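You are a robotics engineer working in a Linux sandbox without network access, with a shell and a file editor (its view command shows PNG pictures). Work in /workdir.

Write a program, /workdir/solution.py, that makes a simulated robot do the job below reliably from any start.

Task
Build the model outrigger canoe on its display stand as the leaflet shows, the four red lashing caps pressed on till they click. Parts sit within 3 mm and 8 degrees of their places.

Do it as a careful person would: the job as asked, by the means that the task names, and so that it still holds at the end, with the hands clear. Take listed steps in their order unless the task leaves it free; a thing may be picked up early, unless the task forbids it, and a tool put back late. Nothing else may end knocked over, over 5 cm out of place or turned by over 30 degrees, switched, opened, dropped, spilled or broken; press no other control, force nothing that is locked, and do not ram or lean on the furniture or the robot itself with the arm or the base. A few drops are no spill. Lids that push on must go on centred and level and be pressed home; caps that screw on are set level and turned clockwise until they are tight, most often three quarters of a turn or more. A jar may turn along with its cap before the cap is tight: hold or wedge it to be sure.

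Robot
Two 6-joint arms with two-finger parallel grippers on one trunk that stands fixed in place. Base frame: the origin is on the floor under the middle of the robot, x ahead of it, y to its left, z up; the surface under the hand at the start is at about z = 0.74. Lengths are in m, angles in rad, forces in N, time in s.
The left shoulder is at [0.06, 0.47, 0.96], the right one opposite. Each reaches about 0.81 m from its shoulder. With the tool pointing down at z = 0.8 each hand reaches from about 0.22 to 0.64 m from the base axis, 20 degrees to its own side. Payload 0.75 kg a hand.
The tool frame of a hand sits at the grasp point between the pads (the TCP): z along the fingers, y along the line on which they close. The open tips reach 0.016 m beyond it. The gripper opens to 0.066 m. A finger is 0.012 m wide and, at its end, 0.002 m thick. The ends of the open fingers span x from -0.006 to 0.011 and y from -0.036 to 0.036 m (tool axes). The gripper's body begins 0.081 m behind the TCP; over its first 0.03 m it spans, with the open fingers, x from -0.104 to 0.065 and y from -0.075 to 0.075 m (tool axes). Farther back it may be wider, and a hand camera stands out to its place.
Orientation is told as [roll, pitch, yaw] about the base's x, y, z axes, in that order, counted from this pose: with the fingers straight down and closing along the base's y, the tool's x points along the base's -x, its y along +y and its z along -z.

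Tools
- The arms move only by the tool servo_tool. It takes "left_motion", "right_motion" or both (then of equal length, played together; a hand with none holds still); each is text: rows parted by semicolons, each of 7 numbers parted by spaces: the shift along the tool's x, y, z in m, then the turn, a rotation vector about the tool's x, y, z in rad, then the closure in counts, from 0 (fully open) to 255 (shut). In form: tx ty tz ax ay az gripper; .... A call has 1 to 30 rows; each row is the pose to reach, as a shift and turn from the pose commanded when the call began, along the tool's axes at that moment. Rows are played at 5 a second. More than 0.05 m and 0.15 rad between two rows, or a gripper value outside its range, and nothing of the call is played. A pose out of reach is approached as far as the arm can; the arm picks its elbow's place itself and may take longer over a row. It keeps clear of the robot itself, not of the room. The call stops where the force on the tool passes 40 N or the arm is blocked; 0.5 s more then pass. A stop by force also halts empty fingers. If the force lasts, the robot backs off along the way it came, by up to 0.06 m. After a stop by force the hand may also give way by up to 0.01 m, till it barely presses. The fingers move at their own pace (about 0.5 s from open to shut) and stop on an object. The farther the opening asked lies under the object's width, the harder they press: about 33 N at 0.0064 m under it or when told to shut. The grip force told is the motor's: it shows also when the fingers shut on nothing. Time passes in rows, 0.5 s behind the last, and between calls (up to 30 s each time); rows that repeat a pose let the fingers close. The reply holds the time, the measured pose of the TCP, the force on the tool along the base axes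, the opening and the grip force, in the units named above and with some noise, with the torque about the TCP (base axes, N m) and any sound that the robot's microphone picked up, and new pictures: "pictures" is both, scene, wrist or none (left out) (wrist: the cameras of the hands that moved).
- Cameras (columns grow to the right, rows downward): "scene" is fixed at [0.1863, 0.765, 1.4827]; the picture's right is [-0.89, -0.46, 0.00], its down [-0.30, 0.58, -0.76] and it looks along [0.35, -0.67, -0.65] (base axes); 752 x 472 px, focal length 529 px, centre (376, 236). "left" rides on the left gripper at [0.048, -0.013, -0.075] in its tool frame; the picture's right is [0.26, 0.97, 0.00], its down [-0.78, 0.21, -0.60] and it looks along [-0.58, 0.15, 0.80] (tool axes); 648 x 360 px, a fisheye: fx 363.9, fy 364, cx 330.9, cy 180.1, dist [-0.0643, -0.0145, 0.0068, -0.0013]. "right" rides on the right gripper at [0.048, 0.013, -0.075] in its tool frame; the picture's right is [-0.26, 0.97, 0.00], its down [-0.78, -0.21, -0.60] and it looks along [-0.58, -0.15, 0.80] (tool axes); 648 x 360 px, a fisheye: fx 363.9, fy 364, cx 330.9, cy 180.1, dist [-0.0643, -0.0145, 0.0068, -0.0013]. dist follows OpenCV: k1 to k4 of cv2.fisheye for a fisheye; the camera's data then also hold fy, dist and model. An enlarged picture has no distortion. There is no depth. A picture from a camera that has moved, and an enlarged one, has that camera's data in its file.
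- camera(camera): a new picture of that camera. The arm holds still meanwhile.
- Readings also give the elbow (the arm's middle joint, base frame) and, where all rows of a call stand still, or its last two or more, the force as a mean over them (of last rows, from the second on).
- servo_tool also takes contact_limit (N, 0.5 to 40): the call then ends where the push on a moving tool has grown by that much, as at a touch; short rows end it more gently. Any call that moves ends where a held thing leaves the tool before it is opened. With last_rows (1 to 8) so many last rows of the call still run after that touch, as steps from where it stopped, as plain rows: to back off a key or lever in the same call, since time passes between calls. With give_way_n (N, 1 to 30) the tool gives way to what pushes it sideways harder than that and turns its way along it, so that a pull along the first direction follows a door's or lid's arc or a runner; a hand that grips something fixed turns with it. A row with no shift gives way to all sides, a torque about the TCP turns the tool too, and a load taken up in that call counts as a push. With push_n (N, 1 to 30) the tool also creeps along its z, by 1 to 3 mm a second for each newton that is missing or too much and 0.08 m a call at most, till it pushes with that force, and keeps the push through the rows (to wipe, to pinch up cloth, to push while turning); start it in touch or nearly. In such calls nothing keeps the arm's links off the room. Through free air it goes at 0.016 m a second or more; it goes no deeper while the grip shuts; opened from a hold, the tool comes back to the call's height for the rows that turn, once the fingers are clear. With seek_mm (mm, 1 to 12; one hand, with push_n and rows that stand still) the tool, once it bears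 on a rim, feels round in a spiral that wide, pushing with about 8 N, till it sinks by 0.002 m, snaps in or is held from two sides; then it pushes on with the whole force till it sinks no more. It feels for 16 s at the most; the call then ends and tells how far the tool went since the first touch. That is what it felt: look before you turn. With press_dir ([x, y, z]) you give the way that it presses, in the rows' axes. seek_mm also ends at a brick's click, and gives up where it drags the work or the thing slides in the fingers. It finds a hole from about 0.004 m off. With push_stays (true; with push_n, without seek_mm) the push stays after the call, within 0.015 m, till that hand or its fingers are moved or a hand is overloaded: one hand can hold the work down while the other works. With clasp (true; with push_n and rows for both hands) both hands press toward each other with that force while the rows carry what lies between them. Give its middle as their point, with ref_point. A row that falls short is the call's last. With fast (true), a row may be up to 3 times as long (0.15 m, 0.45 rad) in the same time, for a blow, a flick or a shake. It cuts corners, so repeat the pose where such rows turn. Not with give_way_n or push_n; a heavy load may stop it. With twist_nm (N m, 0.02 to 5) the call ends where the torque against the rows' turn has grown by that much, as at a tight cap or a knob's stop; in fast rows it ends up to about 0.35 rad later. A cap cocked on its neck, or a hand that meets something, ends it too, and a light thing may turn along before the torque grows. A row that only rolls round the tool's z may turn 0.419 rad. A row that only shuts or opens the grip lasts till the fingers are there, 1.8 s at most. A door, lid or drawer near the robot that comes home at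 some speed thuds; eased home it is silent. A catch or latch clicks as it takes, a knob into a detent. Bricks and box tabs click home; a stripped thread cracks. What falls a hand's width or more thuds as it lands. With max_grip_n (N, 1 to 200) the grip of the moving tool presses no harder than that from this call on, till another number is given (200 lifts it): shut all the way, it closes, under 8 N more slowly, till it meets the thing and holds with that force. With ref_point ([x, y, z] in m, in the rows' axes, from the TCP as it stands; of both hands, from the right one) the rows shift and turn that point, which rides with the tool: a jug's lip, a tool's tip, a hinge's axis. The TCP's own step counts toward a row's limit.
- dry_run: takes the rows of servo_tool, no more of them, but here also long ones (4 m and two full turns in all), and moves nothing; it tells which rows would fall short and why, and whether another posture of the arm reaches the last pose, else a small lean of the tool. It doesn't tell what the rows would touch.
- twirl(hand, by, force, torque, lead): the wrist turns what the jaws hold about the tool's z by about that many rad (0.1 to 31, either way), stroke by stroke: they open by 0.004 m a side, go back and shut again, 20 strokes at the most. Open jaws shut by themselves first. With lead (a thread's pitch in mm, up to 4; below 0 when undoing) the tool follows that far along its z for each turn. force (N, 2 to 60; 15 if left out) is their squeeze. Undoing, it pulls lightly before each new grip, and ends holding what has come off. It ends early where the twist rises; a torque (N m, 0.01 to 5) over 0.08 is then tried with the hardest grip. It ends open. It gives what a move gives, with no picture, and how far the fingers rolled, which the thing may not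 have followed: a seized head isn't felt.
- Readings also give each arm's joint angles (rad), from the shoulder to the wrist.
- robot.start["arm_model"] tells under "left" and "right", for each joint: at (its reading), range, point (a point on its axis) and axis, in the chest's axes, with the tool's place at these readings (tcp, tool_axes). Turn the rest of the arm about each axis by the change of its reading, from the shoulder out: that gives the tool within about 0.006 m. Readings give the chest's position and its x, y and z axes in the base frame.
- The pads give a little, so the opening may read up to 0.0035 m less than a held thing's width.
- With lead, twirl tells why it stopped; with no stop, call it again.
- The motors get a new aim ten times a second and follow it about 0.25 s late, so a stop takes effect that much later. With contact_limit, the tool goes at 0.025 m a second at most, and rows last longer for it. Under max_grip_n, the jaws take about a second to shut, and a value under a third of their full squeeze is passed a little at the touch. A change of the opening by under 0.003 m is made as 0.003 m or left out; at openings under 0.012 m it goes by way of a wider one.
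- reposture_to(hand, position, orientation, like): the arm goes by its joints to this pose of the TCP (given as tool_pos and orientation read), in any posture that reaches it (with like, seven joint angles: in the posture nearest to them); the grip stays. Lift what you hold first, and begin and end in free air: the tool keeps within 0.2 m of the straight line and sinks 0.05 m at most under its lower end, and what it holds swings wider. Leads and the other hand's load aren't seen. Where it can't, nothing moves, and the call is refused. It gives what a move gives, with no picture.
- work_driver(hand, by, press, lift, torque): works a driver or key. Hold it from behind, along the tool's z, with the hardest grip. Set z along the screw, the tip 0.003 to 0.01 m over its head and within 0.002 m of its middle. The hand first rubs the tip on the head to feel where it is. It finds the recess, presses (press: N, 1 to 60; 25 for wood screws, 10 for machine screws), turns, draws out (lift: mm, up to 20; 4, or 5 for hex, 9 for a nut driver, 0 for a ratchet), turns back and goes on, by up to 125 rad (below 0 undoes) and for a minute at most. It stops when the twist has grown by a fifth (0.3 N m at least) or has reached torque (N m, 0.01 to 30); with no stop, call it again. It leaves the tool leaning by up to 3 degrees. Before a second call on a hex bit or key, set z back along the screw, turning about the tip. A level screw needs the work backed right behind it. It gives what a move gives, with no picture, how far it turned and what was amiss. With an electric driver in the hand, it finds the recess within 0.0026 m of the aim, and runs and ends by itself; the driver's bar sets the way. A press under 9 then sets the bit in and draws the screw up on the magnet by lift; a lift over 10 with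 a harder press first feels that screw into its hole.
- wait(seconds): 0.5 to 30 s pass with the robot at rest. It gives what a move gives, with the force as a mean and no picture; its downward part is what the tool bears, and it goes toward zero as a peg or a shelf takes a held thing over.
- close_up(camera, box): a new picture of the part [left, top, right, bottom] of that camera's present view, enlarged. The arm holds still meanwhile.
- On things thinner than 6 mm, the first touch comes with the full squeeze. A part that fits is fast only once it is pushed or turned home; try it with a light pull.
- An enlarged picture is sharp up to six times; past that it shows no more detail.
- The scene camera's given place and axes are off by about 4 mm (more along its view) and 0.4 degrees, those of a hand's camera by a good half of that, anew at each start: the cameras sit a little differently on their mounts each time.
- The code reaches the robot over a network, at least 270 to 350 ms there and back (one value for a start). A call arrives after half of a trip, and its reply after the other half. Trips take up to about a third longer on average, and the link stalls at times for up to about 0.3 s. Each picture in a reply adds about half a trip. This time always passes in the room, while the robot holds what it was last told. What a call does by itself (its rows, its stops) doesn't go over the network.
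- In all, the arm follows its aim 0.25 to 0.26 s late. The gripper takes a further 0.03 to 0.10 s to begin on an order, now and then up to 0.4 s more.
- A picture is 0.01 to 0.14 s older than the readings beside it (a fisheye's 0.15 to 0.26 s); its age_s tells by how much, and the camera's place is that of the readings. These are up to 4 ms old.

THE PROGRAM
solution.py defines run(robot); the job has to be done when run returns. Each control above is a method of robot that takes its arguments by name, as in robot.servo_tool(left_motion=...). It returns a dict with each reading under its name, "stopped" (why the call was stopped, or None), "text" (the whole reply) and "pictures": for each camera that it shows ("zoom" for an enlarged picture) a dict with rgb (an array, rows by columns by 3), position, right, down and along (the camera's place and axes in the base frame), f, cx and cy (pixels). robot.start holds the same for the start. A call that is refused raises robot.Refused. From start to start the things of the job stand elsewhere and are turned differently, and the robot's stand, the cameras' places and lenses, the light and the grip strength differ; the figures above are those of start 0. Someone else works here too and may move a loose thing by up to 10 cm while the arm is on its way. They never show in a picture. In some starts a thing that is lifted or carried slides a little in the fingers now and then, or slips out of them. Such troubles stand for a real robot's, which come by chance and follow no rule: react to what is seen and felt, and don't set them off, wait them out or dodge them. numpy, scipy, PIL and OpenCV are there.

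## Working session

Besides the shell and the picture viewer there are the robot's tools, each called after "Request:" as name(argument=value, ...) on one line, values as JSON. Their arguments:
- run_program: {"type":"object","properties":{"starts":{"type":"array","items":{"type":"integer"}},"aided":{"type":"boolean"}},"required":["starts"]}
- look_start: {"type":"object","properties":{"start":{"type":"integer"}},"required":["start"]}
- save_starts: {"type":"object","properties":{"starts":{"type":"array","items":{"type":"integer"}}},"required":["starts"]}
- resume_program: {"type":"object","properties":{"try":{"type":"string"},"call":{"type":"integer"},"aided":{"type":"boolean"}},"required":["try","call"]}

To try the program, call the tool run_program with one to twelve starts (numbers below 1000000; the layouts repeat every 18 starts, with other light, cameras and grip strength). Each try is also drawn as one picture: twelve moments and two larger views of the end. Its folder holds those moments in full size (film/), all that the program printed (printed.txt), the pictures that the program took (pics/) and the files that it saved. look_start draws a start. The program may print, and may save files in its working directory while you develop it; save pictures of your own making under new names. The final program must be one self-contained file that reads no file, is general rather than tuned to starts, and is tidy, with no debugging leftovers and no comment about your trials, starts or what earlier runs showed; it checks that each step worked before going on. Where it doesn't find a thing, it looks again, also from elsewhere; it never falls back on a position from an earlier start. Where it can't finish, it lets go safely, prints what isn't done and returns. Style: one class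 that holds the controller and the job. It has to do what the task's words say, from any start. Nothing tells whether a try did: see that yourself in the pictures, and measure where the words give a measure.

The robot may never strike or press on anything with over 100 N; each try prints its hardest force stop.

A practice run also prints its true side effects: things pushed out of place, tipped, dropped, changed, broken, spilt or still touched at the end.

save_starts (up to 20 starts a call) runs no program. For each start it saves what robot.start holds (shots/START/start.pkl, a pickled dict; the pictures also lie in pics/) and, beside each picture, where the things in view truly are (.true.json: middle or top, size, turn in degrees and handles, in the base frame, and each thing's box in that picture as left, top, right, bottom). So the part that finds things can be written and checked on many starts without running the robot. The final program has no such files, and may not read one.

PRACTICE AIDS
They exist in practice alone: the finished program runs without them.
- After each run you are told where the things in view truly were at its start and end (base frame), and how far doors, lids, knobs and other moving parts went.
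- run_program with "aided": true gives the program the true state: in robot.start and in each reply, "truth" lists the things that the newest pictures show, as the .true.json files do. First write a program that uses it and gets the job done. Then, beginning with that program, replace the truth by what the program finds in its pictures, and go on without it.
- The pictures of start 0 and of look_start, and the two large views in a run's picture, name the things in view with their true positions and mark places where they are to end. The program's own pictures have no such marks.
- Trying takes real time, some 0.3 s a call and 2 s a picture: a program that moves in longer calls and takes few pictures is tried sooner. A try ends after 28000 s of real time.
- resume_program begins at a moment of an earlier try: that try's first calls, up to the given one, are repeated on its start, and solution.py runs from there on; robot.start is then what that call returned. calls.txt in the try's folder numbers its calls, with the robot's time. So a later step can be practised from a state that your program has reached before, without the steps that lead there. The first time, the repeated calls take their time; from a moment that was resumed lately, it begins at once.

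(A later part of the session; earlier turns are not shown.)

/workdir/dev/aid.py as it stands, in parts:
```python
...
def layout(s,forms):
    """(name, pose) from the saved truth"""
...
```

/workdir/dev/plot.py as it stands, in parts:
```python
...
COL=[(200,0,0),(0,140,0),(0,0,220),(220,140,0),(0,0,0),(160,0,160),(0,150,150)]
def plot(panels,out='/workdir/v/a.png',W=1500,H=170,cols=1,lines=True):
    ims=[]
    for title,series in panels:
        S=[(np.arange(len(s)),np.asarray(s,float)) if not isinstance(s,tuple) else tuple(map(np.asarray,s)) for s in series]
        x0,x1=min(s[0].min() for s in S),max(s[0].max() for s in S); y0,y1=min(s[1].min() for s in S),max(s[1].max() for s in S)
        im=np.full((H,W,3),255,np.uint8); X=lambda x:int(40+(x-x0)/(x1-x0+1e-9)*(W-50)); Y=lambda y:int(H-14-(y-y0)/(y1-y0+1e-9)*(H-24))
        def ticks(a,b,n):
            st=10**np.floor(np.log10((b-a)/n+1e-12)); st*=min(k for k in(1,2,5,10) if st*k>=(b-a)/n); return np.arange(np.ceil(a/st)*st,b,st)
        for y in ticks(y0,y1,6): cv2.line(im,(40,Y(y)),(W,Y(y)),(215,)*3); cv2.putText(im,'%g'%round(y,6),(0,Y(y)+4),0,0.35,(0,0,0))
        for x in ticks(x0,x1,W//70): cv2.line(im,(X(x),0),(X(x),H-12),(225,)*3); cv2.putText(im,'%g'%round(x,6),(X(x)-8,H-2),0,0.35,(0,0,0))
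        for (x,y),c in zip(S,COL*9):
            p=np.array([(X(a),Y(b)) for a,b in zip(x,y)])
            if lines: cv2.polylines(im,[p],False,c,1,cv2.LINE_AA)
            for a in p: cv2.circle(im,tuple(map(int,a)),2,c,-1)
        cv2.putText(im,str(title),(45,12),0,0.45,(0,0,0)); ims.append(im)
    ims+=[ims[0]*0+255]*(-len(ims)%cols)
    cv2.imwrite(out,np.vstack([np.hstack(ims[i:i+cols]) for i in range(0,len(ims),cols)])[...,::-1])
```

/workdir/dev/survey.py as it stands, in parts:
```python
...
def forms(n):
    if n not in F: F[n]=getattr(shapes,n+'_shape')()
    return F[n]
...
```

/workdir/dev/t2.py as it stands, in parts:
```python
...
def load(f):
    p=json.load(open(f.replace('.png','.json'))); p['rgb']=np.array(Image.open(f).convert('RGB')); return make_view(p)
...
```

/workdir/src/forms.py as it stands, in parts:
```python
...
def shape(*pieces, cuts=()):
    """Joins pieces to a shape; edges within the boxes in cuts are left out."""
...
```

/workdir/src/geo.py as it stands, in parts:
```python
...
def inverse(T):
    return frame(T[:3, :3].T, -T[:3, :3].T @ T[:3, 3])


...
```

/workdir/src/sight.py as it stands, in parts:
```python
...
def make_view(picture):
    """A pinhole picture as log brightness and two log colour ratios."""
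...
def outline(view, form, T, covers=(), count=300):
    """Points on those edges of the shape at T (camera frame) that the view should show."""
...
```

Request:
run_program(starts=[4], aided=true)

```text
start 4: the program ran to its end; ended at 391 s after 147 calls; force stops 0; side effects: none; picture: runs/012_start4/film.png
truly, at the start (base frame, m): canoe display stand middle [0.518, 0.05, 0.758], turned -90.0 degrees; canoe hull middle [0.317, 0.033, 0.769], turned -87.0 degrees; outrigger float middle [0.383, 0.076, 0.769], turned -91.0 degrees; outrigger boom middle [0.344, -0.452, 0.749], turned 105.0 degrees; outrigger boom middle [0.593, -0.148, 0.749], turned 71.0 degrees; canoe seat middle [0.425, -0.268, 0.751], turned -16.0 degrees; canoe seat middle [0.319, -0.254, 0.751], turned 146.0 degrees; canoe seat middle [0.404, -0.341, 0.751], turned -107.0 degrees; bamboo platform middle [0.531, -0.435, 0.753], turned -66.0 degrees; tiki figure middle [0.43, 0.246, 0.764], turned -78.0 degrees; little drum middle [0.305, 0.273, 0.755], turned 162.0 degrees; carved prow middle [0.515, 0.229, 0.746], turned 158.0 degrees; tall stern post middle [0.46, 0.462, 0.791], turned -90.0 degrees; paddle middle [0.385, 0.45, 0.799], turned -90.0 degrees; paddle middle [0.385, 0.37, 0.799], turned -90.0 degrees; large beige sail middle [0.56, 0.443, 0.873], turned -90.0 degrees
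truly, at the end (base frame, m): canoe display stand middle [0.518, 0.05, 0.758], turned -90.0 degrees; canoe hull middle [0.317, 0.033, 0.769], turned -87.0 degrees; outrigger float middle [0.383, 0.076, 0.769], turned -91.0 degrees; outrigger boom middle [0.344, -0.452, 0.749], turned 105.0 degrees; outrigger boom middle [0.593, -0.148, 0.749], turned 71.0 degrees; canoe seat middle [0.425, -0.268, 0.751], turned -16.0 degrees; canoe seat middle [0.319, -0.254, 0.751], turned 146.0 degrees; canoe seat middle [0.404, -0.341, 0.751], turned -107.0 degrees; bamboo platform middle [0.531, -0.435, 0.753], turned -66.0 degrees; tiki figure middle [0.43, 0.246, 0.764], turned -78.0 degrees; little drum middle [0.305, 0.273, 0.755], turned 162.0 degrees; carved prow middle [0.515, 0.229, 0.746], turned 158.0 degrees; tall stern post middle [0.46, 0.462, 0.791], turned -90.0 degrees; paddle middle [0.385, 0.45, 0.799], turned -90.0 degrees; paddle middle [0.385, 0.37, 0.799], turned -90.0 degrees; large beige sail middle [0.56, 0.443, 0.873], turned -90.0 degrees
the left hand was stopped: out of reach
left [ 0.013  0.001  0.003 -0.027 -0.014 -0.032] [[ 3.122 50.    14.785  4.074  4.037  3.   ]
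 [-1.155  1.     2.966 -3.    -7.5   -2.15 ]]
right [ 0.029  0.006  0.003 -0.06  -0.052 -0.028] [[ 3.092 48.527 12.255  3.171  4.548  3.   ]
 [-3.402  4.331  3.    -3.    -5.55  -1.547]]
66 321.5698847770691 {'reposture_to': 1.616548776626587, 'servo_tool': 236.55385565757751, 'close_up': 70.8683488368988} 147 391.1
```

View /workdir/v/leaf.png

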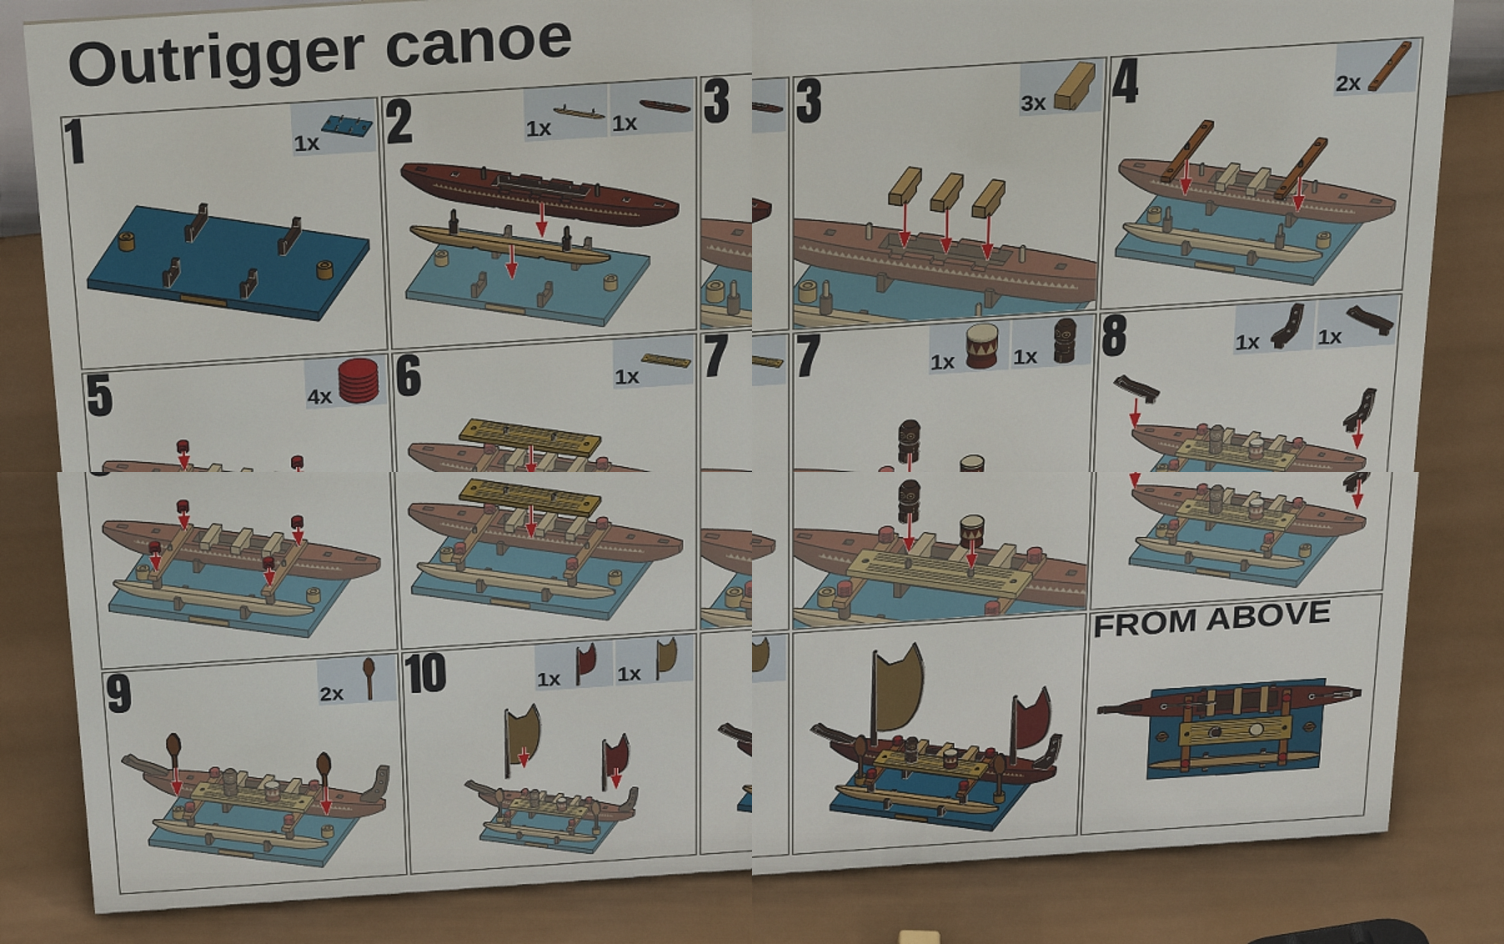

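```bash
cd /workdir && cat > dev/draw.py <<'EOF'
from aid import *
def draw(rgb,lines,scale=1,cols=((0,255,0),(0,255,255),(255,0,255),(255,255,0),(80,160,255))):
    im=cv2.resize(np.ascontiguousarray(rgb),None,fx=scale,fy=scale,interpolation=cv2.INTER_CUBIC) if scale!=1 else np.array(rgb).copy()
    for i,l in enumerate(lines):
        for p in l.pixels:
            x,y=np.round((p+0.5)*scale-0.5).astype(int)
            if 0<=x<im.shape[1] and 0<=y<im.shape[0]: im[y,x]=cols[i%len(cols)]; im[y,min(x+1,im.shape[1]-1)]=cols[i%len(cols)]
    return im
def bright(rgb,g=0.65): return (255*(np.asarray(rgb)/255.)**g).astype(np.uint8)
def tile(ims,cols,size=None,out='/workdir/v/a.png',labels=None):
    if size: ims=[cv2.resize(i,(size,int(size*i.shape[0]/i.shape[1])),interpolation=cv2.INTER_AREA) for i in ims]
    H=max(i.shape[0] for i in ims); W=max(i.shape[1] for i in ims); rows=-(-len(ims)//cols); S=np.zeros((rows*H,cols*W,3),np.uint8)
    for k,i in enumerate(ims):
        y,x=k//cols*H,k%cols*W; S[y:y+i.shape[0],x:x+i.shape[1]]=i
        cv2.putText(S,str(labels[k] if labels else k),(x+4,y+16),0,0.55,(255,255,0),2)
    cv2.imwrite(out,S[...,::-1])
EOF
cat > dev/t1.py <<'EOF'
from draw import *
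from survey import forms
L=pickle.load(open('/workdir/runs/012_start4/log.pkl','rb'))
for i,e in enumerate(L):
    if e['sc'] is not None: print(i,e['hand'],e['tag'],e['sc'],e['dq'],e['miss']*1e3)
lay=layout(4,forms)
ims=[]
for e in L:
    v=make_view(e['pic']); back=inverse(e['Tc'])
    ims.append(draw(bright(v.rgb),[outline(v,forms(n),back@T,count=900) for n,T in lay]))
tile(ims[:12],4,480)
EOF
cd dev && python t1.py
```

```text
0 left stand [0.647 0.789 0.778] [ 0.014  0.006  0.004 -0.014 -0.01  -0.036] [ 16.658   5.3    -0.749  -4.947 -10.453 -47.081]
1 left stand [0.714 0.769 0.792] [ 0.011  0.004 -0.001 -0.028 -0.01  -0.028] [ -5.483  -7.219  -2.082 -17.442   6.143   6.552]
2 left stand [0.665 0.772 0.796] [ 0.012  0.001  0.002 -0.028 -0.013 -0.026] [  2.447  -2.435   1.145   0.912 -10.5    -1.638]
3 left stand [0.739 0.811 0.75 ] [ 0.012 -0.     0.002 -0.027 -0.013 -0.027] [-1.115  1.55   0.767 -4.629  1.162 -7.061]
4 left stand [0.703 0.788 0.815] [ 0.013  0.     0.002 -0.027 -0.014 -0.027] [ -1.779   4.754 -12.29    5.407   1.144  -1.607]
5 left stand [0.658 0.795 0.795] [ 0.012  0.001  0.002 -0.027 -0.013 -0.029] [-1.952  1.893  4.559  8.958  1.408 -2.702]
6 left stand [0.731 0.735 0.791] [ 0.013  0.001  0.003 -0.027 -0.014 -0.03 ] [ 3.827 -1.69   0.035 -5.458 -5.371 -0.383]
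7 left stand [0.664 0.783 0.739] [ 0.012  0.001  0.003 -0.027 -0.014 -0.031] [ 1.053 -1.267 -8.432 10.243  3.595 -5.682]
8 left stand [0.685 0.795 0.786] [ 0.013  0.001  0.003 -0.027 -0.014 -0.03 ] [ 2.455 -1.505  6.376 -2.848 -0.109  5.424]
9 left stand [0.654 0.808 0.779] [ 0.013  0.001  0.003 -0.027 -0.014 -0.031] [ 2.273 11.686 -4.771 -8.827  6.68  17.095]
10 left hull [0.    0.851 0.751] [ 0.013  0.     0.003 -0.027 -0.014 -0.031] [ -4.064  -7.817   9.026  17.72    6.985 -35.331]
11 left hull [0.714 0.818 0.76 ] [ 0.013  0.001  0.003 -0.027 -0.014 -0.032] [  6.192 -32.165   9.742  -1.458   4.362  -1.825]
40 right stand [0.657 0.772 0.754] [ 0.037 -0.012  0.031 -0.038 -0.073 -0.036] [ 36.446 -17.242  33.507 -54.047 -76.563 -27.022]
41 right stand [0.676 0.742 0.766] [ 0.021 -0.009  0.022 -0.057 -0.056 -0.033] [-17.459   2.932   1.379 -27.524  13.073  -3.623]
42 right stand [0.737 0.775 0.795] [ 0.025 -0.006  0.016 -0.059 -0.056 -0.028] [ -0.906   1.951 -10.808   1.899   9.018   3.903]
43 right stand [0.699 0.774 0.79 ] [ 0.027 -0.002  0.011 -0.059 -0.056 -0.024] [ 1.894  4.056 -6.028  3.318 -2.589 -0.619]
44 right stand [0.66  0.826 0.799] [ 0.03  -0.003  0.012 -0.062 -0.058 -0.02 ] [ 0.748 -1.905 11.085 -1.111 -1.168 -5.448]
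45 right stand [0.699 0.818 0.809] [ 0.031  0.001  0.007 -0.065 -0.055 -0.018] [ -0.4     8.359 -14.487   7.11   12.014  -4.015]
46 right stand [0.68  0.245 0.652] [ 0.029  0.002  0.006 -0.063 -0.053 -0.022] [-4.066 -2.963  5.383 12.309 -1.965 -7.651]
47 right stand [0.679 0.805 0.8  ] [ 0.028  0.005  0.004 -0.061 -0.052 -0.026] [  4.959   8.034 -18.04   19.112   3.6   -15.535]
48 right stand [0.74  0.786 0.765] [ 0.029  0.005  0.003 -0.062 -0.052 -0.026] [ 3.191 -4.736 10.696 -9.487 -1.402  6.6  ]
49 right stand [0.724 0.823 0.803] [ 0.029  0.006  0.003 -0.063 -0.052 -0.026] [ -0.157 -16.242  -2.246   0.365   0.307   5.478]
50 right hull [0.638 0.812 0.759] [ 0.029  0.005  0.003 -0.062 -0.053 -0.026] [  6.053  -3.545  -7.367  -2.557 -10.313  13.987]
51 right hull [0.    0.826 0.862] [ 0.029  0.006  0.003 -0.061 -0.053 -0.028] [-2.865  4.955  2.444  4.225  3.272 -6.79 ]
52 right hull [0.726 0.81  0.78 ] [ 0.029  0.006  0.003 -0.06  -0.052 -0.028] [ 1.229 -4.665 -3.924 -1.588  1.836 -2.354]
```

View /workdir/v/a.png

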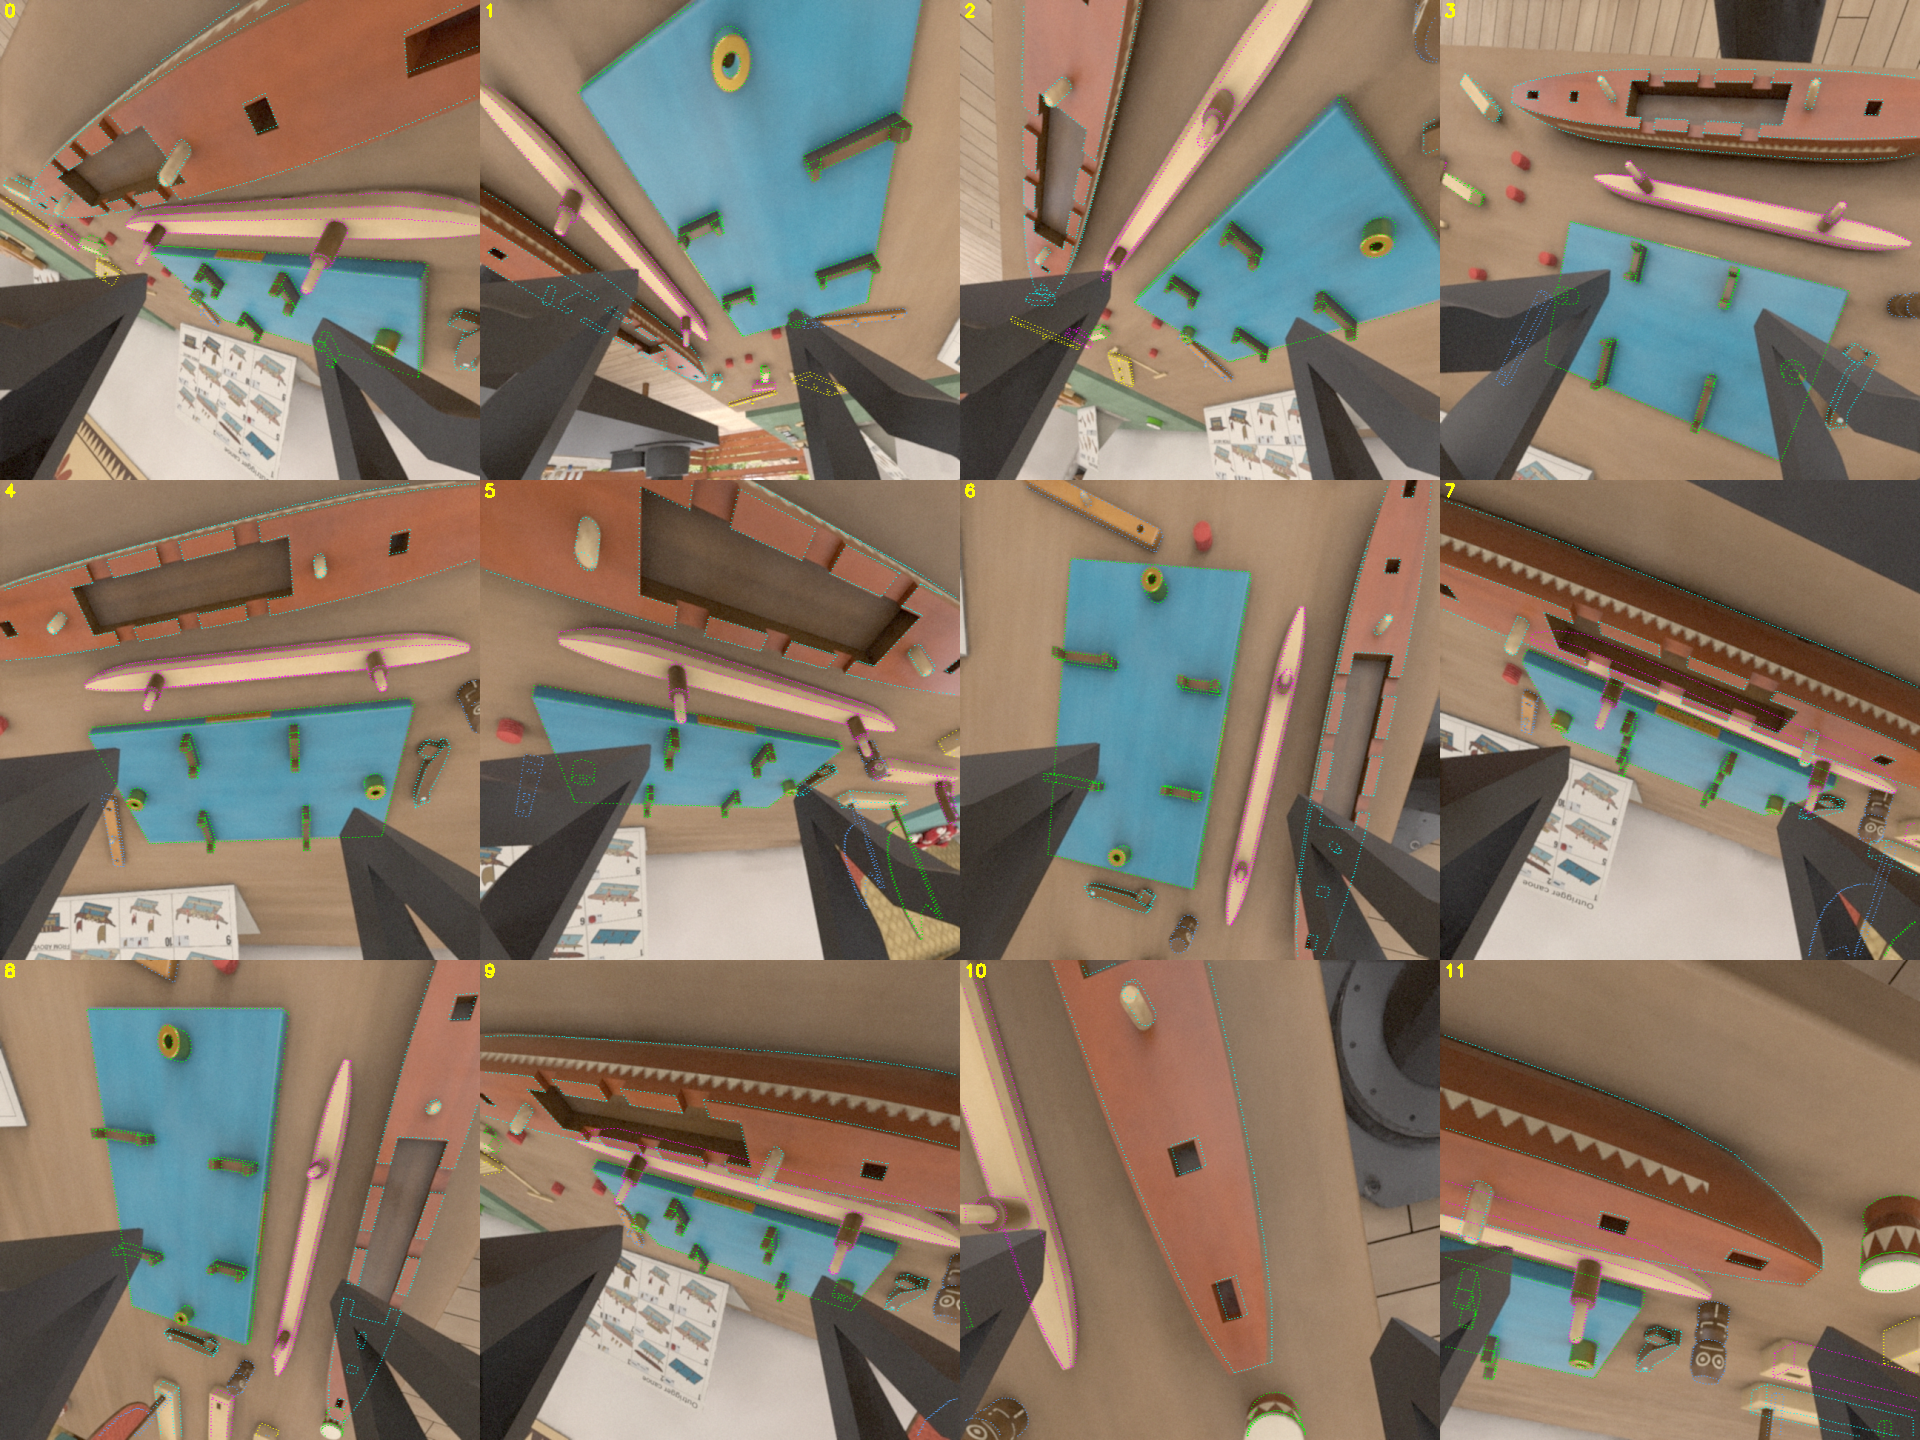

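```bash
cd /workdir/dev && cat >> t1.py <<'EOF'
tile(ims[12:27],5,390,labels=[f"{i} {L[i]['tag']}" for i in range(12,27)])
tile(ims[27:40],5,390,out='/workdir/v/b.png',labels=[f"{i} {L[i]['tag']}" for i in range(27,40)])
tile(ims[53:66],5,390,out='/workdir/v/c.png',labels=[f"{i} {L[i]['tag']}" for i in range(53,66)])
EOF
python t1.py >/dev/null
```

```text
(no output)
```

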